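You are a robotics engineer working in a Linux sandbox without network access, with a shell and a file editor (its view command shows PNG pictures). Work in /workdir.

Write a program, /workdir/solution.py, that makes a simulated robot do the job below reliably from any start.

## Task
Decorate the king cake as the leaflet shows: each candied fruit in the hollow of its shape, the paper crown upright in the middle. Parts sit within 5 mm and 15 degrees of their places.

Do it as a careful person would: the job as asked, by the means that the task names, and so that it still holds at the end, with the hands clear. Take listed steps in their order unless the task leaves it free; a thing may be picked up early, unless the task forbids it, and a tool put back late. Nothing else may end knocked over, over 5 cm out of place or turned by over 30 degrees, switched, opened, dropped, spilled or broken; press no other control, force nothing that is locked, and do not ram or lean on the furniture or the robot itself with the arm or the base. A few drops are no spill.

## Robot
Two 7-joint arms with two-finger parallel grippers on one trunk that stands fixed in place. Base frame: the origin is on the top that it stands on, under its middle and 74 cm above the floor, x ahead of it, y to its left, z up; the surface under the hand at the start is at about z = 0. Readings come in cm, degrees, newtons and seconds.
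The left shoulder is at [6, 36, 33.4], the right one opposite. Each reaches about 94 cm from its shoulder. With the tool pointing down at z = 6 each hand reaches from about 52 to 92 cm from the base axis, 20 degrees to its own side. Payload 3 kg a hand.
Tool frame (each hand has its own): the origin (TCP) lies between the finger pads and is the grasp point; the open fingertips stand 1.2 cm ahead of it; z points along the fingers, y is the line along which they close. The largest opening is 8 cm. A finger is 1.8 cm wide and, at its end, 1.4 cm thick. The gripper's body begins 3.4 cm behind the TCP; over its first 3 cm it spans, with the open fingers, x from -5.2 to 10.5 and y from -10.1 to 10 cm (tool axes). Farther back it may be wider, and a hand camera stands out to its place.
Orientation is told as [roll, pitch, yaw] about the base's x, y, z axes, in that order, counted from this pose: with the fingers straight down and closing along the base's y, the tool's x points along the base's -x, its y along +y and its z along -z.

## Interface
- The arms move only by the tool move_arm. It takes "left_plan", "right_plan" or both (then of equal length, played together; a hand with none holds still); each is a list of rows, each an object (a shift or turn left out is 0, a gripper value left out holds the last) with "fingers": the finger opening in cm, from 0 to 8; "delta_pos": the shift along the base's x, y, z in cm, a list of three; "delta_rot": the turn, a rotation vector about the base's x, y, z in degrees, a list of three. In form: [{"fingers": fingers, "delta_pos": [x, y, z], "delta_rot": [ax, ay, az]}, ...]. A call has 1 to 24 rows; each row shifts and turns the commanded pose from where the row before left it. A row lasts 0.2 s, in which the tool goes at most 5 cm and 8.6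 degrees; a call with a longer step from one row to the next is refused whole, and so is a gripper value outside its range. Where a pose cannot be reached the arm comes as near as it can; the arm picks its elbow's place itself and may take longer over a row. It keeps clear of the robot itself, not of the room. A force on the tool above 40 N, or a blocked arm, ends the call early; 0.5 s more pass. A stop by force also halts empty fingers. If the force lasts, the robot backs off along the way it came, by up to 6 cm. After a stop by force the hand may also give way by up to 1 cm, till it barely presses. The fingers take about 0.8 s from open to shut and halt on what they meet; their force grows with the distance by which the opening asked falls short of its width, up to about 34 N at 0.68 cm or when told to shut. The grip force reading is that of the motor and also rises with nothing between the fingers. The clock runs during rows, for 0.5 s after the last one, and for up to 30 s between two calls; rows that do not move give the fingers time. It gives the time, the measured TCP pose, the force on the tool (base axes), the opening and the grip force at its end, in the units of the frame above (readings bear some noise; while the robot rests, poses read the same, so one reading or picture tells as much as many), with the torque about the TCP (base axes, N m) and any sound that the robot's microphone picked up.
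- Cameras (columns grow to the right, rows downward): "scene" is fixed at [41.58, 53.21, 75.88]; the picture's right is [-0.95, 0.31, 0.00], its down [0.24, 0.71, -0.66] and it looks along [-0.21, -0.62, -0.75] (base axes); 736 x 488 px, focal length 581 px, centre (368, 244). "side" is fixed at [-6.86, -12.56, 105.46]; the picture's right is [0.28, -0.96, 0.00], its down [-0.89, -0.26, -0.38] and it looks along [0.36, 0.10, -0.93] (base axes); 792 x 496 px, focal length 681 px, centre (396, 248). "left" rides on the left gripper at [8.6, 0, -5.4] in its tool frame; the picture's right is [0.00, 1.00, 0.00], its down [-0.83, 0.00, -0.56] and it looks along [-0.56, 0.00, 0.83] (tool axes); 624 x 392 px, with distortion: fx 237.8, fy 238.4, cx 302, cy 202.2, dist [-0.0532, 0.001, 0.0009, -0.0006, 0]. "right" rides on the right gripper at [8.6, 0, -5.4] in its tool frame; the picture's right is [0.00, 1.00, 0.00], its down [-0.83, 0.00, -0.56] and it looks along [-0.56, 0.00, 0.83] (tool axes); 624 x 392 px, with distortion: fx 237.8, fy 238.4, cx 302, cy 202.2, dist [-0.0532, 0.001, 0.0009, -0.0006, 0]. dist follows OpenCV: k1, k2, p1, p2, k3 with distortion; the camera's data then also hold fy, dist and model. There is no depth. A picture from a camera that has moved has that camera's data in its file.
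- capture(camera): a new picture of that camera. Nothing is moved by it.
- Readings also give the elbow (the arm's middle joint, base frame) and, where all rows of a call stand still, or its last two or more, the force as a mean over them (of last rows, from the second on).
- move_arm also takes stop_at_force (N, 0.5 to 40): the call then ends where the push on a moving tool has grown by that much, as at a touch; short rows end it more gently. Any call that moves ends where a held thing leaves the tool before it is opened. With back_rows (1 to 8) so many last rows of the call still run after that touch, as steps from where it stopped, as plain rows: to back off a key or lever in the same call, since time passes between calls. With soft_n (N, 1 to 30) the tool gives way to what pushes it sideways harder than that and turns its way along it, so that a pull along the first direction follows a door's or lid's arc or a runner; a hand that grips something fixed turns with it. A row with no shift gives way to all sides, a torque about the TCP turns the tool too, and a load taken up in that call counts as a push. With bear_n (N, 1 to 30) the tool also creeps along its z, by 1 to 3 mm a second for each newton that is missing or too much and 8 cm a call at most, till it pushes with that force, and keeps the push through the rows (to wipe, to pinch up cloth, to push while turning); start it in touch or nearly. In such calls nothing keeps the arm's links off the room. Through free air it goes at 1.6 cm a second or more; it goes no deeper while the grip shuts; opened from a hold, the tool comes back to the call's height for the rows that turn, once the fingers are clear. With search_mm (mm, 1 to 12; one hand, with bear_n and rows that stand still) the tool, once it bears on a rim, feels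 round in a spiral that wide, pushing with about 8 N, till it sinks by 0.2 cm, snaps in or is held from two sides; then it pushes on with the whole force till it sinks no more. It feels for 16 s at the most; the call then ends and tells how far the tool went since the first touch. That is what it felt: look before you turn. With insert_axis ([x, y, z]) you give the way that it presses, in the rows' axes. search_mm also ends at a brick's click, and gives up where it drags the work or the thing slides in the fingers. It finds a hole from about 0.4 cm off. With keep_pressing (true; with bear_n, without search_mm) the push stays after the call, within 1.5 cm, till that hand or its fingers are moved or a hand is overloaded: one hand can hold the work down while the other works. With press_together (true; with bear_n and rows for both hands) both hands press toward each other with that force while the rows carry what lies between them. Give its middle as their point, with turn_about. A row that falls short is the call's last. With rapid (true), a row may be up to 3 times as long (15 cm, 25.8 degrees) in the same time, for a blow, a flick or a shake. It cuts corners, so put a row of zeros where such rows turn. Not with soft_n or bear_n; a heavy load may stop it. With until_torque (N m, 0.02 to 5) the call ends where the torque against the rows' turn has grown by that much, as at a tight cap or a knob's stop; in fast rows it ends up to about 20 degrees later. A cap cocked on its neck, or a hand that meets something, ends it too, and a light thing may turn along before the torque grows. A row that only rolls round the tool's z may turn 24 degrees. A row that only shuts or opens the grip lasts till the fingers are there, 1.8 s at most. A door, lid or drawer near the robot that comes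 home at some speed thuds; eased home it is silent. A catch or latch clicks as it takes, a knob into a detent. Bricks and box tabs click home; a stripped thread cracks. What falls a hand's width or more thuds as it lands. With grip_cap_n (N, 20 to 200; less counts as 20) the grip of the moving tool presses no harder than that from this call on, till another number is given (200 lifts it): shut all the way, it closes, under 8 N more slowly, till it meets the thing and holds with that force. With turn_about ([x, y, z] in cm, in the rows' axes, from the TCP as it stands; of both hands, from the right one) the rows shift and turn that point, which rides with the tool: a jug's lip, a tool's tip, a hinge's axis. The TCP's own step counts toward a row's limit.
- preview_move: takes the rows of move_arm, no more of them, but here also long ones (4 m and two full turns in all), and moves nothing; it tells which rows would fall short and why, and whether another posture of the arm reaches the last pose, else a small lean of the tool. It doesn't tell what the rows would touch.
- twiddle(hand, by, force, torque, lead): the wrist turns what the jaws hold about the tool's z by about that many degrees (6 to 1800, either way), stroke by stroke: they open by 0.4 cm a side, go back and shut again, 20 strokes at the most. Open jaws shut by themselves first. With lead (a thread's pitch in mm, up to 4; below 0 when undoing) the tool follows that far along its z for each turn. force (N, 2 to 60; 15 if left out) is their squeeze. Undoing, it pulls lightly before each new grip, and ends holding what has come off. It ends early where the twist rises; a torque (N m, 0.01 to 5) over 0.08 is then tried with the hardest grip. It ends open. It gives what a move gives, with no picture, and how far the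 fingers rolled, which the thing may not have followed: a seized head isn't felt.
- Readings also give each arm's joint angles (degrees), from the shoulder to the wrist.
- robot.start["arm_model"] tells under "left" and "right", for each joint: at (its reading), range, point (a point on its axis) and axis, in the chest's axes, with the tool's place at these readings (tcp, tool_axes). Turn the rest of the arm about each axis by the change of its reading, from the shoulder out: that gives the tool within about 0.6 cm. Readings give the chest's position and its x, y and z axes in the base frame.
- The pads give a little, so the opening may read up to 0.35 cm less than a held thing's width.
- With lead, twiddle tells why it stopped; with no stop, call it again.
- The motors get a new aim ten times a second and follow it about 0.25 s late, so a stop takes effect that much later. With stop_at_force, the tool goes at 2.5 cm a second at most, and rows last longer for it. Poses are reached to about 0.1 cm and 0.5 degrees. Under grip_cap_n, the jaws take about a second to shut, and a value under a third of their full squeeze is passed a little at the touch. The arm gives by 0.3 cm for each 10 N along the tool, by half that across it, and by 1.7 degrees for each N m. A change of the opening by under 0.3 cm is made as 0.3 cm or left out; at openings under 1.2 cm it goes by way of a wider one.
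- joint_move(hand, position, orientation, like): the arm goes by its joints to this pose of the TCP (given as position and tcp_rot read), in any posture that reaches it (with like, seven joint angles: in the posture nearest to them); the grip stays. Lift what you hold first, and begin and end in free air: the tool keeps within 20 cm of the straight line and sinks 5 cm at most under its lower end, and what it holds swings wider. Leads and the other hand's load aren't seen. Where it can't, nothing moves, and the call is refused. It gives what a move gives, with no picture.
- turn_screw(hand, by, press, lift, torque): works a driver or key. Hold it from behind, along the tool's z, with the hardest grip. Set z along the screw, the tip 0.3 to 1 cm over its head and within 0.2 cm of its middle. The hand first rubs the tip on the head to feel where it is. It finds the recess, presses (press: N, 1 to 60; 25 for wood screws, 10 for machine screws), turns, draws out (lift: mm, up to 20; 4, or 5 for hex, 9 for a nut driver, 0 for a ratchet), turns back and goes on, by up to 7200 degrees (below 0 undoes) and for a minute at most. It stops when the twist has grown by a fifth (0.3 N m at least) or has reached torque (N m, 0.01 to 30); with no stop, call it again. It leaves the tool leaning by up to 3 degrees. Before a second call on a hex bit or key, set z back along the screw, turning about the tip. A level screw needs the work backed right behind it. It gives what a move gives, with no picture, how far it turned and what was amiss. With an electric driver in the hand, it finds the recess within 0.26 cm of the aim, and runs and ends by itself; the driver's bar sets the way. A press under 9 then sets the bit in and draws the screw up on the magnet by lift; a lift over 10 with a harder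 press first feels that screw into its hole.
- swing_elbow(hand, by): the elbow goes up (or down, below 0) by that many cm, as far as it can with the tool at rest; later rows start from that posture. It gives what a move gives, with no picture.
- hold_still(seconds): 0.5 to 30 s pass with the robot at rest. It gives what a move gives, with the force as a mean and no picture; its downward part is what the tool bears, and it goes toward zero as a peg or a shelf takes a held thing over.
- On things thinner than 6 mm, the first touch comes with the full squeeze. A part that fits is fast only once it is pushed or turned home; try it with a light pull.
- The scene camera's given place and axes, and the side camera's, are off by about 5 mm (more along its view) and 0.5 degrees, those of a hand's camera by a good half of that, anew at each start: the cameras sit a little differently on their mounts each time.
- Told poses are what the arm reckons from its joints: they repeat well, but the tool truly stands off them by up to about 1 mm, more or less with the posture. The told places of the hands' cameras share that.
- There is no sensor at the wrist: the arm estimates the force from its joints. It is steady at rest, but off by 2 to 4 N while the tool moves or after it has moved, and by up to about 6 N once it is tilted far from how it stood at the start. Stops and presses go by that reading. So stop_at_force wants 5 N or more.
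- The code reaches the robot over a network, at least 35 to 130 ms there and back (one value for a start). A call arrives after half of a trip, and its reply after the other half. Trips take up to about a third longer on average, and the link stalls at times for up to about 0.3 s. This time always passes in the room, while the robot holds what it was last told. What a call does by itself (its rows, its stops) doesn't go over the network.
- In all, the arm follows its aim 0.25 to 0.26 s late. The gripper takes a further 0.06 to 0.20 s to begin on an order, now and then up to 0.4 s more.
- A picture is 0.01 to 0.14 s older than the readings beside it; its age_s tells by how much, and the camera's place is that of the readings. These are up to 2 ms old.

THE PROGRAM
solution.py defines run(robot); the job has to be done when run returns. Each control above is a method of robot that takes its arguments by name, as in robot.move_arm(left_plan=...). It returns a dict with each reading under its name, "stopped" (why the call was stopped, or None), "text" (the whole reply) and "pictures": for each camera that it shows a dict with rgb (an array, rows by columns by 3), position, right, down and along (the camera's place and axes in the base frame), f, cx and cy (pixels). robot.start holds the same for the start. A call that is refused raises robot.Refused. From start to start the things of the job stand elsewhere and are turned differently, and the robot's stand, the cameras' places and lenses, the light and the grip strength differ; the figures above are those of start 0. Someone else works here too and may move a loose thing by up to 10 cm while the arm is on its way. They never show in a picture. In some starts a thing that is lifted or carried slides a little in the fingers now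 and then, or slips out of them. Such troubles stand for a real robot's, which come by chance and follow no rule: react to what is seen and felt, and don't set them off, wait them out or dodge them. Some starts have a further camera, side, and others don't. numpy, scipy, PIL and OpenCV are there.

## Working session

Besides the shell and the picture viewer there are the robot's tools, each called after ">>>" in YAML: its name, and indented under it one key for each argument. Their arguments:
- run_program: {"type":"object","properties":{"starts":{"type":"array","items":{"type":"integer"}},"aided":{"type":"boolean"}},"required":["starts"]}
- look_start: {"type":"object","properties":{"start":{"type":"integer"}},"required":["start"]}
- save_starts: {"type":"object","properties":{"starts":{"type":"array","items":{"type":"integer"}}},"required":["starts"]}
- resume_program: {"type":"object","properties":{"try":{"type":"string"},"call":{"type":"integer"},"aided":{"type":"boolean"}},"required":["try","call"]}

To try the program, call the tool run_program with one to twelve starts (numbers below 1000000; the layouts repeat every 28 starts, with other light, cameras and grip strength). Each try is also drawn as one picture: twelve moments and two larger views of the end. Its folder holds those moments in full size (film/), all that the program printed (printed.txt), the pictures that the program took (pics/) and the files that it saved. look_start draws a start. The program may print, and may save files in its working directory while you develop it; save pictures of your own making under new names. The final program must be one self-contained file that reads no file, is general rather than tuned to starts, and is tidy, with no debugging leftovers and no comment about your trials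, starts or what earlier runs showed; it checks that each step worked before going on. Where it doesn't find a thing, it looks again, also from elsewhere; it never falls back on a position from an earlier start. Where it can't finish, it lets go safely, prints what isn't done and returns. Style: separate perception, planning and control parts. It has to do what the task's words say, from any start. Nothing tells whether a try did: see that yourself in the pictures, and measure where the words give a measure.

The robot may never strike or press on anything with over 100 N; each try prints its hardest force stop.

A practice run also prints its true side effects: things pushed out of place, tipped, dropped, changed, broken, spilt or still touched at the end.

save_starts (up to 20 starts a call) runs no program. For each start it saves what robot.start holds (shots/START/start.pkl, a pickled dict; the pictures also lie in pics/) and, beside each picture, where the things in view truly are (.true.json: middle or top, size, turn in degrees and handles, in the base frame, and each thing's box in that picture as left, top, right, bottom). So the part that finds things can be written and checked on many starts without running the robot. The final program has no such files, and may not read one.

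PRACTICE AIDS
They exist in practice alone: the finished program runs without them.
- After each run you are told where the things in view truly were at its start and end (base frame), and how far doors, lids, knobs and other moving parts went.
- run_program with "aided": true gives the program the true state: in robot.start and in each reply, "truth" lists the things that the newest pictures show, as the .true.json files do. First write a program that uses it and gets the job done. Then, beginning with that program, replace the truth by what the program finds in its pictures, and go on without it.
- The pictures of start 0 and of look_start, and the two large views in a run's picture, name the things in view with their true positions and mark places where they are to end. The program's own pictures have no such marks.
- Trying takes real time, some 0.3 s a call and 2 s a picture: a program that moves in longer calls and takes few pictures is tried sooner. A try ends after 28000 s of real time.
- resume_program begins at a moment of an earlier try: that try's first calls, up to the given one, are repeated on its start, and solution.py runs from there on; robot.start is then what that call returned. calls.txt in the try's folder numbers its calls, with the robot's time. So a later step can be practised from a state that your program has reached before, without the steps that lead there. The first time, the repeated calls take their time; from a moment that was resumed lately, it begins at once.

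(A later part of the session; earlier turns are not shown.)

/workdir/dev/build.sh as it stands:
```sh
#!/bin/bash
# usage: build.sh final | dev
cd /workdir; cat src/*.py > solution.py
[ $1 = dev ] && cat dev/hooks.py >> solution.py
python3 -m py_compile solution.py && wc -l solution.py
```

```bash
cd /workdir && dev/build.sh final && cp solution.py dev/solution_063.py && python3 -m pyflakes solution.py 2>&1 | head; grep -n "open(\|pickle\|print(" solution.py; sed -n 1,380p src/c_planning.py
```

```text
2116 solution.py
python3.13: No module named pyflakes
1942:                print(f"Trying again: {mishap}.")
2063:                    print(f"No hand can bring the {kind.name} to its place now.")
2066:                print(f"Trying again: {mishap}.")
2098:            print(f"Giving up: {mishap}.")
2108:            print(f"Not done: {count} x {name}.")
2110:            print("Not done: nothing is on the cake.")
2112:            print("The cake is decorated.")


# ======================================================================================
# Planning
# ======================================================================================

HOVER = 10.6            # TCP height from which things are approached and at which they are carried
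LEAN_DEGREES = (0, 10, -10, 20, -20, 30, -30, 42, 50)
HIGH_LEVEL = 36.0       # TCP height that clears everything on the table
CLUTTER_HEIGHT = 12.0
WIDE = 500.0
JOINT_WEIGHTS = np.array([1.5, 1.5, 1.2, 1.0, 0.6, 0.6, 0.4])
JOINT_MARGIN = np.radians(2.5)
ROUTE_GAPS = (0.7, 0.3)     # in ample gaps: what a route should keep, and what it must
AWKWARD = 19.0          # a transfer that costs more is a last resort
TURN_LEVER = 20.0       # cm of shift that weigh as much as one radian of turn


class Arm:
    """Kinematics and bulk of one arm. All methods take many postures at once."""

    def __init__(self, start, hand):
        model = start["arm_model"][hand]
        axes, origin = np.array(start["chest axes"]).T, np.array(start["chest position"])
        self.zero = np.radians(model["at"])
        self.low, self.high = np.radians(model["range"]).T
        self.points = np.array(model["point"]) @ axes.T + origin
        self.axes = np.array(model["axis"]) @ axes.T
        self.axes /= np.linalg.norm(self.axes, axis=1, keepdims=True)
        self.tcp = axes @ np.array(model["tcp"]) + origin
        self.tool = axes @ np.array(model["tool_axes"]).T
        self.cross = np.array([np.cross(np.eye(3), axis) for axis in self.axes])
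        self.shoulder = self.points[1]
        self.sense = np.sign(self.axes[0, 2])

    def frames(self, q):
        """Joint points, joint axes, TCP and tool orientation."""
        change = (np.atleast_2d(q) - self.zero)[:, :, None, None]
        turns = np.eye(3) + np.sin(change) * self.cross + (1 - np.cos(change)) * (self.cross @ self.cross)
        rot, shift = np.tile(np.eye(3), (len(change), 1, 1)), 0.0
        points, axes = [], []
        for joint, point in enumerate(self.points):
            points.append(rot @ point + shift)
            axes.append(rot @ self.axes[joint])
            rot = rot @ turns[:, joint]
            shift = points[-1] - rot @ point
        return np.stack(points, 1), np.stack(axes, 1), rot @ self.tcp + shift, rot @ self.tool

    def solve(self, q, position, rot, rounds=25):
        """Postures near q that reach the poses by the least joint motion, and which of them do."""
        q = np.atleast_2d(q).copy()
        position = np.broadcast_to(position, (len(q), 3))
        rot = np.broadcast_to(rot, (len(q), 3, 3))
        low, high = self.low + JOINT_MARGIN, self.high - JOINT_MARGIN
        busy = np.arange(len(q))
        for _ in range(rounds):
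            points, axes, tcp, tool = self.frames(q[busy])
            error = np.hstack([position[busy] - tcp, TURN_LEVER * turns_between(tool, rot[busy])])
            off = np.linalg.norm(error, axis=1) > 0.03
            busy, points, axes, tcp, error = busy[off], points[off], axes[off], tcp[off], error[off]
            if not len(busy):
                break
            effect = np.concatenate([np.cross(axes, tcp[:, None] - points), TURN_LEVER * axes], 2)
            step = self._least_step(effect, error)
            stuck = ((q[busy] <= low) & (step < 0)) | ((q[busy] >= high) & (step > 0))
            step = self._least_step(effect * ~stuck[:, :, None], error)
            step *= np.minimum(1, 0.5 / np.abs(step).max(1, keepdims=True).clip(1e-9))
            q[busy] = np.clip(q[busy] + step, low, high)
        reached = np.ones(len(q), bool)
        reached[busy] = False
        return q, reached

    @staticmethod
    def _least_step(effect, error):
        normal = effect.transpose(0, 2, 1) @ effect + 0.5 * np.eye(6)
        return (effect @ np.linalg.solve(normal, error[:, :, None]))[:, :, 0]

    def seeds(self, position, rot):
        """Rough elbow-up postures for each pose, with the elbow swung by different amounts."""
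        offset = position - 15 * rot[:, :, 2] - self.shoulder
        bearing = np.arctan2(offset[:, 1], offset[:, 0])
        stretch = np.hypot(offset[:, 0], offset[:, 1])
        seeds = []
        for swing in np.radians([0, 35, -35, 75, -75]):
            q = np.zeros((len(position), 7))
            q[:, 0], q[:, 2] = self.sense * bearing - swing, swing
            q[:, 1] = np.radians(np.interp(stretch, [25, 45, 80], [-35, -5, 60]))
            q[:, 3] = np.radians(np.interp(stretch, [25, 55, 80], [165, 130, 50]))
            q[:, 5] = np.pi - q[:, 1] - q[:, 3]
            _, axes, _, tool = self.frames(q)
            roll = np.arctan2(np.sum(np.cross(tool[:, :, 1], rot[:, :, 1]) * axes[:, 6], 1),
                              np.sum(tool[:, :, 1] * rot[:, :, 1], 1))
            middle = (self.low[6] + self.high[6]) / 2
            q[:, 6] = middle + wrap(roll - middle)
            seeds.append(np.clip(q, self.low + JOINT_MARGIN, self.high - JOINT_MARGIN))
        return np.stack(seeds, 1)

    def strain(self, q):
        """A cost that grows near the joints' ends, with a twisted upper arm or forearm, and in a cramped fold."""
        room = np.degrees(np.minimum(q - self.low, self.high - q))
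        twist = q[:, [2, 4]] ** 2
        cramp = np.degrees(q[:, 3]) - 164 - 60 * (1 - np.abs(np.sin(q[:, 2])))    # the wrist meets the shoulder
        return (3 * (np.clip(1 - room / 14, 0, None) ** 2).sum(1) + (0.45 * twist + 0.35 * twist ** 2).sum(1)
                + 25 * np.clip(cramp / 3, 0, 1) * (q[:, 5] > 0.3))

    def balls(self, q):
        """Centres and radii of balls that cover the moving links, and the tool's pose."""
        points, axes, tcp, tool = self.frames(q)
        shoulder, upper, elbow, wrist = points[:, 1], points[:, 2], points[:, 3], points[:, 5]
        along = axes[:, 4] * np.sign(np.sum(axes[:, 4] * (wrist - elbow), 1, keepdims=True))
        fore, side, back = wrist - 38.4 * along, axes[:, 5], -tool[:, :, 2]
        balls = [(shoulder + 7 * axes[:, 1], 6.2), (shoulder - 7 * axes[:, 1], 6.2),
                 (0.55 * shoulder + 0.45 * upper, 6.5), (0.25 * shoulder + 0.75 * upper, 6.5),
                 (elbow + 5.5 * axes[:, 3], 6.2), (elbow - 5.5 * axes[:, 3], 6.2), (elbow, 6.5),
                 (fore + 7 * along, 6.5), (fore + 14 * along, 6.2), (fore + 20 * along + 3 * side, 5.5),
                 (fore + 26 * along + 8 * side, 4.0), (fore + 32 * along + 8.5 * side, 4.5),
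                 (wrist + 7.5 * side, 5.6), (wrist, 5.4),
                 (tcp + 25 * back, 5.0), (tcp + 19.5 * back, 5.0), (tcp + 14 * back, 4.7),
                 (tcp + 13 * back - 6 * tool[:, :, 0], 2.8)]
        return np.stack([b[0] for b in balls], 1), np.array([b[1] for b in balls]), tcp, tool


SHOULDER_BALLS = 4    # the first balls of an arm: shoulder and upper arm
UPPER_BALLS = 7       # those and the elbow
WRIST_BALLS = 7       # the last balls
HAND_CORNERS = np.array([(0, -10.1, -3.4), (0, 10.1, -3.4), (0, -10.1, -9.5), (0, 10.1, -9.5), (12, 0, -5.8)])


def hand_points(opening, load=None):
    """Points on the fingers, the gripper's body, its camera and its load, in the tool frame."""
    inner = opening / 2
    fingers = [(x, sign * (inner + y), z)
               for z, thick in ((FINGERTIP, 1.4), (0.0, 1.7), (-1.6, 2.1))
               for y in (0, thick) for x in (-FINGER_HALF_WIDTH, 0, FINGER_HALF_WIDTH) for sign in (-1, 1)]
    underside = [(x, y, -3.4) for x in (-3.1, -1.5, 0, 1.9) for y in np.linspace(-10.1, 10.1, 13)]
    flanks = [(x, y, z) for x, z in ((-3.2, -5.5), (3.0, -5.5), (-3.4, -9.5), (3.2, -9.5))
              for y in np.linspace(-10.1, 10.1, 5)]
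    camera = [(x, y, z) for x, z in ((6.8, -6.2), (8.6, -4.8), (10.5, -3.6), (12.0, -5.8), (8.5, -8.5))
              for y in (-2.3, 0, 2.3)]
    clamp = [(x, y, z) for x, z in ((-4.2, -4.9), (-5.2, -6.4)) for y in (-3.5, -1.75, 0, 1.75, 3.5)]
    return np.array(fingers + underside + flanks + camera + clamp + (list(load.points()[::4]) if load else []))


@dataclass
class Solid:
    """A box with rounded edges; with ring > 0, that box swept round its z axis."""
    centre: np.ndarray
    half: np.ndarray
    rounding: float = 0.0
    rot: np.ndarray = field(default_factory=lambda: np.eye(3))
    ring: float = 0.0
    roomy: float = 1.0      # a gap this wide counts as ample

    def distance(self, points):
        local = (points - self.centre) @ self.rot
        if self.ring:
            local[..., 0] = np.hypot(local[..., 0], local[..., 1]) - self.ring
            local[..., 1] = 0
        over = np.abs(local) - self.half
        outside = np.maximum(over, 0)
        deepest = np.maximum(np.maximum(over[..., 0], over[..., 1]), over[..., 2])
        return np.sqrt(np.einsum("...i,...i", outside, outside)) + np.minimum(deepest, 0) - self.rounding


def gaps(solids, points, radii=0.0):
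    """For each set of balls, its least gap to the solids, in units of an ample gap (3 at most)."""
    middle = points.mean(1)
    spread = (np.linalg.norm(points - middle[:, None], axis=2) + radii).max(1)
    least = np.full(len(points), 3.0)
    for solid in solids:
        near = solid.distance(middle) - spread < 3 * solid.roomy
        if near.any():
            gap = (solid.distance(points[near]) - radii).min(1) / solid.roomy
            least[near] = np.minimum(least[near], gap)
    return least


def post(start, end, radius, roomy):
    start, end = np.array(start, float), np.array(end, float)
    rot = Rotation.align_vectors([end - start], [UP])[0].as_matrix()
    return Solid((start + end) / 2, UP * np.linalg.norm(end - start) / 2, radius, rot, roomy=roomy)


def block(flat, centre, half, rounding, roomy):
    return Solid(flat.to_base(centre), np.array(half, float), rounding, turn_z(flat.yaw), roomy=roomy)


def part_solid(part):
    kind = part.kind
    if kind.is_round:
        return Solid(part.middle, np.array([kind.width / 4, 0, kind.height / 2]) - [0.4, 0, 0.4], 0.55,
                     part.rot, ring=kind.width / 4, roomy=0.6)
    half = np.array([kind.length, kind.width, kind.height]) / 2
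    return Solid(part.middle, half - 0.3, 0.45, part.rot, roomy=0.6)


def corner(x, y, top):
    """All that lies ahead of x and to the left of y, up to a height."""
    return Solid(np.array([x + WIDE, y + WIDE, 0]), np.array([WIDE, WIDE, top]), roomy=2)


def room_solids(scene):
    """The walls, the leaflet, the robot's middle post and where other things may stand, each with a safety gap."""
    solids = [Solid(np.array([-28 - WIDE, 0, 0]), np.full(3, WIDE), roomy=3),
              Solid(np.array([0, 0, 10.5]), np.array([8.0, 2.7, 2.7]), 0.8, roomy=2),
              Solid(np.array([0, 0, 4.0]), np.array([2.5, 0, 4.0]), 0.8, ring=2.5, roomy=2),
              post((0, 0, 12), (-22, 0, 90), 4.0, 2)]
    if np.isfinite(scene.far_edge):
        solids.append(Solid(np.array([scene.far_edge + WIDE, 0, 0]), np.full(3, WIDE), 1.0, roomy=3))
        solids.append(Solid(np.array([0, scene.right_edge - WIDE, 0]), np.full(3, WIDE), 1.0, roomy=3))
    if np.isfinite(scene.left_edge):
        solids.append(corner(CLUTTER_FRONT, scene.left_edge, CLUTTER_HEIGHT))
    is_mapped = scene.leaflets and np.isfinite(scene.left_edge)
    solids.append(corner(scene.cake.xy[0] + PLATE_RADIUS if scene.cake else CLUTTER_FRONT,
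                         scene.left_edge if is_mapped else -WIDE, LEAFLET_HEIGHT + 1))
    slope, lean = LEAFLET_HEIGHT / np.cos(LEAFLET_LEAN), turn_y(LEAFLET_LEAN)
    for leaflet in scene.leaflets:
        solids.append(Solid(leaflet.to_base(lean @ [1.5, 0, slope / 2]),
                            np.array([1.5, LEAFLET_WIDTH / 2, slope / 2]), 1.2, turn_z(leaflet.yaw) @ lean, roomy=2))
        solids.append(block(leaflet, (LEAFLET_DEPTH - 5, 0, 9), (5, LEAFLET_WIDTH / 2, 9), 1.2, 2))
    return solids


def floor_solids(scene):
    """The table, the dishes' floors and the plate."""
    solids = [Solid(-WIDE * UP, np.full(3, WIDE), 0.1, roomy=0.15)]
    solids += [block(dish, (0, 0, 0), (DISH_SIZE[0] / 2, DISH_SIZE[1] / 2, DISH_FLOOR), 0.1, 0.15)
               for dish in scene.dishes]
    if scene.cake:
        solids.append(Solid(np.append(scene.cake.xy, 0), np.array([PLATE_RADIUS / 2, 0, PLATE_TOP]), 0.1,
                            ring=PLATE_RADIUS / 2, roomy=0.15))
    return solids


def rim_solids(scene):
    """The dishes' rims and the cake."""
    solids, long, short = [], DISH_SIZE[0] / 2, DISH_SIZE[1] / 2
    for dish, side in itertools.product(scene.dishes, (-1, 1)):
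        solids.append(block(dish, (side * (long - 0.5), 0, 0), (0.4, short, DISH_RIM - 0.1), 0.25, 0.4))
        solids.append(block(dish, (0, side * (short - 0.5), 0), (long, 0.4, DISH_RIM - 0.1), 0.25, 0.4))
    if scene.cake:
        section = np.array([CAKE_HALF_WIDTH + 0.05 - CAKE_ROUNDING, 0, CAKE_TOP + 0.1 - CAKE_ROUNDING])
        solids.append(Solid(np.append(scene.cake.xy, 0), section, CAKE_ROUNDING, ring=HOLLOW_RING, roomy=0.3))
    return solids


def base_solids(arm):
    x, y, top = arm.shoulder
    return [post((x, y, 0), (x, y, 7), ARM_FOOT_RADIUS, 1.5), post((x, y, 10), (x, y, top), 7.0, 1.5),
            Solid(np.array([x - 7, y, 3]), np.array([8.5, 9.0, 4.0]), 1.0, roomy=1.5)]


@dataclass(frozen=True)
class Hold:
    """How a hand holds a part: across it or by its ends, the tool leaning about the closing line."""
    hand: str
    lean_degrees: float
    by_ends: bool = False

    def span(self, kind):
        return kind.length - 0.1 if self.by_ends else kind.width

    def cost(self):
        return (abs(self.lean_degrees) / 14) ** 1.5 + 5.0 * self.by_ends

    def tool_in_part(self, kind, dodge):
        """The TCP and the tool's orientation in the part's frame."""
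        lean, bank, skew = np.radians([self.lean_degrees, dodge.bank_degrees, dodge.skew_degrees])
        rot = turn_y(lean) @ TOOL_DOWN
        pad = rot @ [-1.1 * np.sin(lean), 0, FINGERTIP]
        low_corner = rot @ [-FINGER_HALF_WIDTH * np.sign(lean), 0, FINGERTIP]
        level = kind.grip_level - 0.25 * abs(np.sin(lean)) + 1.3 * abs(np.sin(bank))
        about = turn_z(np.pi / 2 * self.by_ends + skew)
        tcp = turn_x(bank) @ [-pad[0], 0, -low_corner[2]] + level * UP
        return about @ tcp, about @ turn_x(bank) @ rot

    def load(self, part, pose):
        """The part in the tool frame once the fingers have centred it and squared it up."""
        position, rot = pose
        upright = rot.T @ part.rot if part.kind is CROWN else self.tool_in_part(part.kind, Dodge())[1].T
        middle = rot.T @ (part.middle - position) * [1, 0, 1]
        return Part(part.kind, middle - upright[:, 2] * part.kind.height / 2, upright, part.doubt)


@dataclass(frozen=True)
class Dodge:
    """A small departure from the plain way to take a part, for where room is short."""
    cost: float = 0.0
    slack: float = 1.3      # how much wider than the part the fingers come down
    bank_degrees: float = 0.0
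    skew_degrees: float = 0.0


PLAIN = (Dodge(),)
SNUG = (Dodge(1.5, 0.7),)
BANKED = (Dodge(2.0, 1.3, 7), Dodge(2.0, 1.3, -7))
SKEWED = (Dodge(2.5, 1.4, 0, 18), Dodge(2.5, 1.4, 0, -18),
          *(Dodge(4.5, 1.4, bank, skew) for bank in (7, -7) for skew in (18, -18)))
CROOKED = (Dodge(5.0, 1.7, 0, 35), Dodge(5.0, 1.7, 0, -35), Dodge(8.0, 2.1, 0, 50), Dodge(8.0, 2.1, 0, -50))


def dodges_for(kind, is_final):
    """The dodges that a kind bears. On the way to its seat, none may leave the part askew in the fingers."""
    if kind.is_round:
        return SNUG if kind is CROWN and is_final else SNUG + BANKED
    return SNUG + BANKED + SKEWED + (CROOKED if kind is ORANGE and not is_final else ())


@dataclass
class Reach:
    """A pose of the tool in the frame of a part or a seat, and the posture that hovers over it."""
    hold: Hold
    tcp: np.ndarray
    tool: np.ndarray
    opening: float
    posture: np.ndarray
    cost: float

    def pose(self, target):
        return target.foot + target.rot @ self.tcp, target.rot @ self.tool

    def release_pose(self, load, seat):
        """The pose that puts a held part over the seat's middle, and no deeper than the seat."""
        position, rot = self.pose(seat)
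        miss = seat.middle - (position + rot @ load.middle)
        return position + [miss[0], miss[1], max(miss[2], 0)], rot


@dataclass
class Transfer:
    part: Part
    seat: Part
    pick: Reach
    place: Reach
    onward: float = 0.0     # the cost of the transfer that this one prepares

    @property
    def cost(self):
        return self.pick.hold.cost() + self.pick.cost + self.place.cost

    @property
    def hardest(self):
        return max(self.cost, self.onward)


def hover_over(position, kind):
    """The point over the given TCP position from which it is approached."""
    level = HOVER + (2.2 if kind is CROWN else 0.0)
    return position + np.maximum(level - position[..., 2:], 3.5) * UP


def release_opening(kind, span):
    return span + (0.3 if kind is CROWN else 0.6)


def gap_cost(gap):
    return np.where(gap > 0, 3 * np.clip(1 - gap / 1.5, 0, None) ** 2, np.inf)


class Planner:
    """Finds holds, postures and routes that keep clear of everything in the scene."""

    def __init__(self, start, scene):
        self.scene = scene
        self.arms = {hand: Arm(start, hand) for hand in HANDS}
        self.mounts = {hand: camera_mount(start, hand) for hand in HANDS}
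        self.rest = {}
        self.working_hands = list(HANDS)
        self.shunned = {hand: np.zeros((0, 7)) for hand in HANDS}

    # ---- clearance -------------------------------------------------------------------

    def obstacles(self, without=None):
        parts = [part_solid(part) for part in self.scene.parts if part is not without]
        bases = [solid for arm in self.arms.values() for solid in base_solids(arm)]
        return room_solids(self.scene) + rim_solids(self.scene) + parts + bases

    def surroundings(self, without=None):
        return self.obstacles(without) + floor_solids(self.scene)
```

```bash
cd /workdir && sed -n 381,700p src/c_planning.py
```

```text
    def arm_solids(self, hand, posture):
        """An arm at rest, with the distance that the robot keeps from it."""
        centres, radii, tcp, tool = self.arms[hand].balls(posture)
        radii = radii + np.where(np.arange(len(radii)) < 2, 9.0, 5.2)
        solids = [Solid(centre, np.zeros(3), radius, roomy=3) for centre, radius in zip(centres[0], radii)]
        return solids + [Solid(tcp[0] + tool[0] @ [4, 0, -4.5], np.array([7.5, 10, 5.5]), 5.2, tool[0], roomy=3)]

    @staticmethod
    def hand_gaps(solids, position, rot, points):
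        return gaps(solids, position[:, None] + points @ rot.transpose(0, 2, 1))

    def arm_gaps(self, hand, q, other, points=None, without=None):
        """Least gap of the links, and of the given tool points, with the other arm at rest."""
        centres, radii, tcp, tool = self.arms[hand].balls(q)
        rival = self.arm_solids(other_hand(hand), other) if other is not None else []
        solids = self.surroundings(without) + rival
        least = np.minimum(gaps(room_solids(self.scene) + rival, centres[:, :UPPER_BALLS], radii[:UPPER_BALLS]),
                           gaps(solids, centres[:, UPPER_BALLS:], radii[UPPER_BALLS:]))
        least = np.minimum(least, self.fold_gaps(centres, radii, tcp, tool))
        if points is None:
            return np.minimum(least, self.hand_gaps(rival, tcp, tool, HAND_CORNERS))
        return np.minimum(least, self.hand_gaps(solids, tcp, tool, points))

    @staticmethod
    def fold_gaps(centres, radii, tcp, tool):
        """Least gap of the wrist and the hand to the shoulder and upper arm of their own arm."""
        outer = np.hstack([centres[:, -WRIST_BALLS:], tcp[:, None] + HAND_CORNERS @ tool.transpose(0, 2, 1)])
        outer_radii = np.append(radii[-WRIST_BALLS:], np.zeros(len(HAND_CORNERS)))
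        apart = np.linalg.norm(outer[:, :, None] - centres[:, None, :SHOULDER_BALLS], axis=3)
        return ((apart - outer_radii[:, None] - radii[:SHOULDER_BALLS]).min((1, 2)) - 2.5) / 4

    # ---- postures --------------------------------------------------------------------

    def postures(self, hand, position, rot, other, rise=None, without=None):
        """The best posture and its cost for each pose; with rise, that at so much over the pose."""
        arm = self.arms[hand]
        seeds = arm.seeds(position, rot)
        owner = np.repeat(np.arange(len(position)), seeds.shape[1])
        q, fine = arm.solve(seeds.reshape(-1, 7), position[owner], rot[owner])
        q, owner = q[fine], owner[fine]
        cost = np.zeros(len(q))
        for share in (0.0,) if rise is None else (0.0, 0.5, 1.0):
            if share and len(q):
                q, fine = arm.solve(q, position[owner] + share * rise[owner, None] * UP, rot[owner], 8)
                q, owner, cost = q[fine], owner[fine], cost[fine]
            if len(q):
                cost = np.maximum(cost, arm.strain(q) + gap_cost(self.arm_gaps(hand, q, other, without=without)))
        cost[self.is_shunned(hand, q)] = np.inf
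        best, best_cost = np.zeros((len(position), 7)), np.full(len(position), np.inf)
        for index in np.argsort(-cost):
            best[owner[index]], best_cost[owner[index]] = q[index], cost[index]
        return best, best_cost

    def shun(self, hand, posture):
        """Keeps later plans away from a posture that the robot would not take."""
        self.shunned[hand] = np.vstack([self.shunned[hand], posture])
        if self.is_shunned(hand, self.rest[hand][None])[0]:
            self.choose_rest()

    def is_shunned(self, hand, q):
        return (np.abs(q[:, None] - self.shunned[hand]).max(2, initial=0) < 0.2).any(1)

    def choose_rest(self):
        """For each arm a raised posture on its own side, out of the other one's way."""
        for hand, side in zip(HANDS, (1, -1)):
            options = list(itertools.product(np.radians(np.arange(-10, 91, 10)), (36, 44), (0, 0.5, -0.5)))
            position = np.array([self.arms[hand].shoulder * [1, 1, 0] + heading(side * bearing) * stretch
                                 for bearing, stretch, _ in options]) + HIGH_LEVEL * UP
            rot = turn_z([side * bearing + roll * np.pi for bearing, _, roll in options]) @ TOOL_DOWN
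            q, cost = self.postures(hand, position, rot, None)
            cost += gap_cost(self.hand_gaps(self.surroundings(), position, rot, hand_points(8.0)) - 0.5)
            away = side * (position[:, 1] - (self.scene.cake.xy[1] if self.scene.cake else 0))
            self.rest[hand] = q[np.argmin(cost - 0.15 * np.minimum(away, 52))]

    def viewpoints(self, hand, point, distance, slants_degrees=(5, 20, 34)):
        """Costs, bearings and postures from which the hand's camera sees the point from above, cheapest first."""
        offset, axes = self.mounts[hand]
        aim = axes @ [0, -np.sin(0.1), np.cos(0.1)]
        own_slant = np.arctan2(-aim[0], aim[2])
        bearing, slant = np.radians(list(itertools.product(range(0, 360, 30), slants_degrees))).T
        rot = turn_z(bearing) @ turn_y(own_slant - slant) @ TOOL_DOWN
        position = point - rot @ (offset + distance * aim)
        q, cost = self.postures(hand, position, rot, self.rest[other_hand(hand)])
        cost += gap_cost(self.hand_gaps(self.surroundings(), position, rot, hand_points(8.0)) - 1) + 2 * slant
        return [(cost[i], bearing[i], q[i]) for i in np.argsort(cost) if np.isfinite(cost[i])]

    def lookouts(self, near):
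        """Points to look at so that all of the table is seen: the given one, then the others by their distance."""
        right, left = max(self.scene.right_edge, -110), min(self.scene.left_edge, 60)
        points = grid([14, 40], np.linspace(right + 12, left - 10, int((left - right) / 24) + 1)).reshape(-1, 3)
        return [near, *points[np.argsort(np.linalg.norm(points - near, axis=1))]]

    # ---- holds -----------------------------------------------------------------------

    def reaches(self, target, holds, placing, without, dodges=PLAIN):
        """All clear ways to take the target, or to set a part down on it, cheapest first."""
        kind, solids, found = target.kind, self.surroundings(without), []
        spins = np.arange(0, 360, 15 if kind.is_round else 180)
        may_stay_high = placing or self.scene.is_on_cake(target.foot)
        for hand, by_ends, dodge in itertools.product(HANDS, (False, True), dodges):
            group = [hold for hold in holds if hold.hand == hand and hold.by_ends == by_ends]
            if not group:
                continue
            poses = [hold.tool_in_part(kind, dodge) for hold in group]
            frames = target.rot @ turn_z(np.radians(spins))
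            position = target.foot + np.vstack([frames @ tcp for tcp, _ in poses])
            rot = np.vstack([frames @ tool for _, tool in poses])
            span = group[0].span(kind)
            opening = release_opening(kind, span) if placing else span + dodge.slack
            points, cost = hand_points(opening), np.full(len(position), dodge.cost)
            if may_stay_high:
                position, extra = self.lowest_clear(solids, position, rot, points, kind, placing)
                cost += extra
            rise = hover_over(position, kind) - position
            shares = (0.5, 1.0) if may_stay_high else (0.0, 0.5, 1.0)
            cost += gap_cost(np.min([self.hand_gaps(solids, position + share * rise, rot, points)
                                     for share in shares], 0))
            clear = np.flatnonzero(np.isfinite(cost))
            if len(clear):
                q, strain = self.postures(hand, position[clear], rot[clear], self.rest[other_hand(hand)],
                                          rise[clear, 2], without)
                found += [Reach(group[i // len(spins)], target.rot.T @ (position[i] - target.foot),
                                target.rot.T @ rot[i], opening, posture, cost[i] + extra)
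                          for i, posture, extra in zip(clear, q, strain) if np.isfinite(extra)]
        return sorted(found, key=lambda reach: reach.cost)

    def lowest_clear(self, solids, position, rot, points, kind, placing):
        """Raises each pose till the fingers clear the cake: a part is let go from there, or taken by its top."""
        position, cost = position + 0.05 * UP, np.full(len(position), np.inf)
        most = (1.7 if kind is CROWN else 1.0) if placing else kind.height - kind.grip_level - 0.25
        for fall in np.arange(0.05, most, 0.05):
            stuck = np.flatnonzero(np.isinf(cost))
            if not len(stuck):
                break
            clear = self.hand_gaps(solids, position[stuck], rot[stuck], points) > 0.2
            cost[stuck[clear]] = 3 * fall ** 2
            position[stuck[~clear], 2] += 0.05
        return position, cost

    def way_gap(self, reach, part, solids):
        """The open hand's least gap to the solids on its way down to the part."""
        position, rot = reach.pose(part)
        way = np.linspace(position, hover_over(position, part.kind), 4)
        return self.hand_gaps(solids, way, np.tile(rot, (4, 1, 1)), hand_points(reach.opening)).min()

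    def is_clear(self, reach, part):
        """Whether the open hand still fits round the part where it is now."""
        return self.way_gap(reach, part, self.surroundings(part)) > -0.2

    def transfers(self, parts, seats, postures):
        """Transfers of parts of one kind to its seats; the first is the one to begin with."""
        kind, is_final = parts[0].kind, any(seat in self.scene.seats for seat in seats)
        holds = [Hold(hand, lean, by_ends) for hand in self.working_hands for lean in LEAN_DEGREES
                 for by_ends in {False, kind is STRIP}]
        dodging = [hold for hold in holds if not (hold.by_ends and is_final)]   # by its ends, nothing squares up
        picks = [self.reaches(part, holds, False, part) for part in parts]
        for part, found in zip(parts, picks):
            if min((reach.hold.cost() + reach.cost for reach in found), default=np.inf) > 5:
                found += self.reaches(part, dodging, False, part, dodges_for(kind, is_final))
        tenants = [next((part for part in parts if part.misfit(seat)[0] < kind.length), None) for seat in seats]
        places = [self.reaches(seat, holds, True, tenant) for seat, tenant in zip(seats, tenants)]
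        table = {}
        for (i, part), (j, seat) in itertools.product(enumerate(parts), enumerate(seats)):
            options = sorted((Transfer(part, seat, pick, place) for pick in picks[i] for place in places[j]
                              if pick.hold == place.hold and tenants[j] in (None, part)), key=effort)
            by_hand = [[option for option in options if option.pick.hold.hand == hand][:3] for hand in HANDS]
            table[i, j] = sorted(sum(by_hand, []), key=effort)
        prices = np.array([[effort(table[i, j][0]) if table[i, j] else 1000 for j in range(len(seats))]
                           for i in range(len(parts))])

        def needs_other_hand(pair):
            hand = table[pair][0].pick.hold.hand
            return np.abs(postures[other_hand(hand)] - self.rest[other_hand(hand)]).max() > 0.2

        pairs = [pair for pair in zip(*linear_sum_assignment(prices)) if table[pair]]
        return [option for pair in sorted(pairs, key=needs_other_hand) for option in table[pair]]

    def free_spots(self, kind, away_from=None, count=6):
        """Places beside the cake with room all round, where a part can be laid by."""
        offsets = grid(np.arange(-20, 11, 5.0), np.arange(-45, 46, 5.0)).reshape(-1, 3)
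        points = offsets[np.argsort(np.abs(offsets) @ [2, 1, 0])] + np.append(self.scene.cake.xy, DISH_RIM)
        if away_from:
            points = points[np.linalg.norm(points - away_from.foot, axis=1) > 16]
        room = np.min([solid.distance(points) for solid in self.obstacles()], 0)
        return [Part(kind, np.append(point[:2], self.scene.level_under(point)), turn_z(np.pi / 2 * index))
                for index, point in enumerate(points[room > 4.5][:count])]

    def relays(self, parts, seats, postures):
        """Transfers to free spots from where another hold brings the part to a seat."""
        for spot in self.free_spots(parts[0].kind):
            for onward in self.transfers([spot], seats, postures)[:1]:
                yield from (replace(option, onward=onward.cost) for option in self.transfers(parts, [spot], postures))

    def clearings(self, parts, seats, postures):
        """Transfers to free spots of other loose parts that are in the way of a hold on one of the parts."""
        others = [part for part in self.scene.parts if part not in parts and not self.scene.seat_of(part)]
        unhindered = copy(self)
        unhindered.scene = replace(self.scene, parts=[part for part in self.scene.parts if part not in others])
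        wishes = (wish for plan in (unhindered.transfers, unhindered.relays) for wish in plan(parts, seats, postures))
        for wish, other in itertools.product(itertools.islice(wishes, 4), others):
            if self.way_gap(wish.pick, wish.part, [part_solid(other)]) < 0.1:
                spots = self.free_spots(other.kind, wish.part)
                yield from (replace(option, onward=wish.cost) for option in self.transfers([other], spots, postures))

    def options(self, parts, seats, postures):
        """Transfers that get the work on: straight to a seat, by way of a free spot, or making room."""
        awkward = []
        for plan in (self.transfers, self.relays, self.clearings):
            for option in plan(parts, seats, postures):
                if option.hardest < AWKWARD:
                    yield option
                else:
                    awkward.append(option)
        yield from sorted(awkward, key=lambda option: option.hardest)

    def places_for(self, target, hold):
        """Where and how a held part can be set down instead: the open seats if it was bound for one, free spots."""
        seats = [seat for seat in self.scene.empty_seats(target.kind) if target in self.scene.seats
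                 and all(part.misfit(seat)[0] > seat.kind.length for part in self.scene.parts)]
        for places in (seats, self.free_spots(target.kind)):
            options = [(place, reach) for place in places for reach in self.reaches(place, [hold], True, None)]
            yield from sorted(options, key=lambda option: option[1].cost)

    def nudges(self, part, seat):
        """Reaches into the crown or round a fruit's top, clear at the seat and where the part is; cheapest first."""
        kind, leans, dodges = (CROWN_CORE, (0,), PLAIN) if part.kind is CROWN else (part.kind, (0, 10, -10), SNUG)
        holds = [Hold(hand, lean) for hand in self.working_hands for lean in leans]
        reaches = self.reaches(replace(seat, kind=kind), holds, False, part, dodges)
        now, solids = replace(seat.shifted_to(part), kind=kind), self.surroundings(part)
        return sorted((reach for reach in reaches if self.way_gap(reach, now, solids) > -0.5),
                      key=lambda reach: reach.cost + reach.hold.cost())

    # ---- routes ----------------------------------------------------------------------

    def has_routes(self, transfer, posture):
        """Whether the arm gets from the posture to the part, and with the part to its seat."""
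        pick, hand = transfer.pick, transfer.pick.hold.hand
        rest, load = self.rest[other_hand(hand)], pick.hold.load(transfer.part, pick.pose(transfer.part))
        return (self.route(hand, posture, pick.posture, rest, hand_points(pick.opening))
                and self.route(hand, pick.posture, transfer.place.posture, rest, hand_points(pick.opening, load)))

    def route(self, hand, start, goal, other, points):
        """Postures to pass, the goal last, so that straight joint moves keep clear; None if there are none."""
        nodes = np.vstack([start, goal, self.detours(hand, start, goal)])
        room = self.arm_gaps(hand, nodes, other, points)
        room[2:][self.is_shunned(hand, nodes[2:])] = -np.inf
        for wanted in ROUTE_GAPS:
            keep = np.flatnonzero((room > wanted + 0.2) | (np.arange(len(nodes)) < 2))
            least = np.minimum(room[keep] - 0.2 * np.abs(room[keep]) - 0.02, wanted)
            stops = self.shortest_way(hand, nodes[keep], least, other, points)
            if stops:
                return stops
        return None

    def shortest_way(self, hand, nodes, least, other, points):
        """Stops from the first node to the second; each leg keeps the lesser of the gaps asked at its ends."""
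        lengths = np.linalg.norm((nodes[:, None] - nodes) * JOINT_WEIGHTS, axis=2) + 0.5
        free = set()
        for _ in range(200):
            _, before = dijkstra(lengths, indices=1, return_predecessors=True)
            if before[0] < 0:
                break
            legs = [(0, before[0])]
            while legs[-1][1] != 1:
                legs.append((legs[-1][1], before[legs[-1][1]]))
            for a, b in (leg for leg in legs if leg not in free):
                way = np.linspace(nodes[a], nodes[b], int(np.abs(nodes[b] - nodes[a]).max() / 0.04) + 3)
                if self.arm_gaps(hand, way, other, points).min() < min(least[a], least[b]):
                    lengths[a, b] = lengths[b, a] = np.inf
                    break
                free.add((a, b))
            else:
                return [stop for a, b in legs for stop in self.straight_legs(hand, nodes[a], nodes[b])]
        return None

    def detours(self, hand, start, goal):
        """Postures over and beside the direct way."""
        arm, chance = self.arms[hand], np.random.default_rng(0)
        along = np.linspace(start, goal, 5)
        _, _, tcp, tool = arm.frames(along)
        outward = heading(np.arctan2(tcp[:, 1] - arm.shoulder[1], tcp[:, 0] - arm.shoulder[0]))
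        shifts = [lift * UP + out * outward for lift in (3, 8, 16, 28) for out in (0, -8, 8)]
        q, fine = arm.solve(np.vstack([along] * len(shifts)), np.vstack([tcp + shift for shift in shifts]),
                            np.vstack([tool] * len(shifts)))
        bearings = arm.sense * np.arctan2(outward[:, 1], outward[:, 0])
        upright = [(bearing, upper, 0, elbow, 0, np.pi - upper - elbow, roll)
                   for bearing, roll in zip(bearings, along[:, 6])
                   for upper, elbow in np.radians([(-15, 135), (0, 125), (0, 100), (20, 110), (20, 80), (40, 70)])]
        q = np.vstack([q[fine], upright])
        strays = q[chance.integers(len(q), size=30)] + chance.normal(0, 0.3, (30, 7))
        return np.clip(np.vstack([q, strays]), arm.low + 2 * JOINT_MARGIN, arm.high - 2 * JOINT_MARGIN)

    def straight_legs(self, hand, start, goal):
        """Splits a joint move till the TCP stays near a straight line and does not sag on any leg."""
        tcp = self.arms[hand].frames(np.linspace(start, goal, 12))[2]
        bulge = np.linalg.norm(tcp - np.linspace(tcp[0], tcp[-1], 12), axis=1).max()
        if bulge < 14 and tcp[:, 2].min() > tcp[[0, -1], 2].min() - 3:
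            return [goal]
        middle = (start + goal) / 2
        return self.straight_legs(hand, start, middle) + self.straight_legs(hand, middle, goal)


def effort(transfer):
    """The cost of a transfer, with the joint motion that the carrying takes."""
    return transfer.cost + 0.5 * np.linalg.norm(transfer.pick.posture - transfer.place.posture)


def camera_mount(start, hand):
    """The place and the axes of a hand's camera in its tool frame."""
    position, rot = tool_pose(start, hand)
    picture = start["pictures"][hand]
    axes = np.column_stack([picture["right"], picture["down"], picture["along"]])
    return rot.T @ (picture["position"] - position), rot.T @ axes
```

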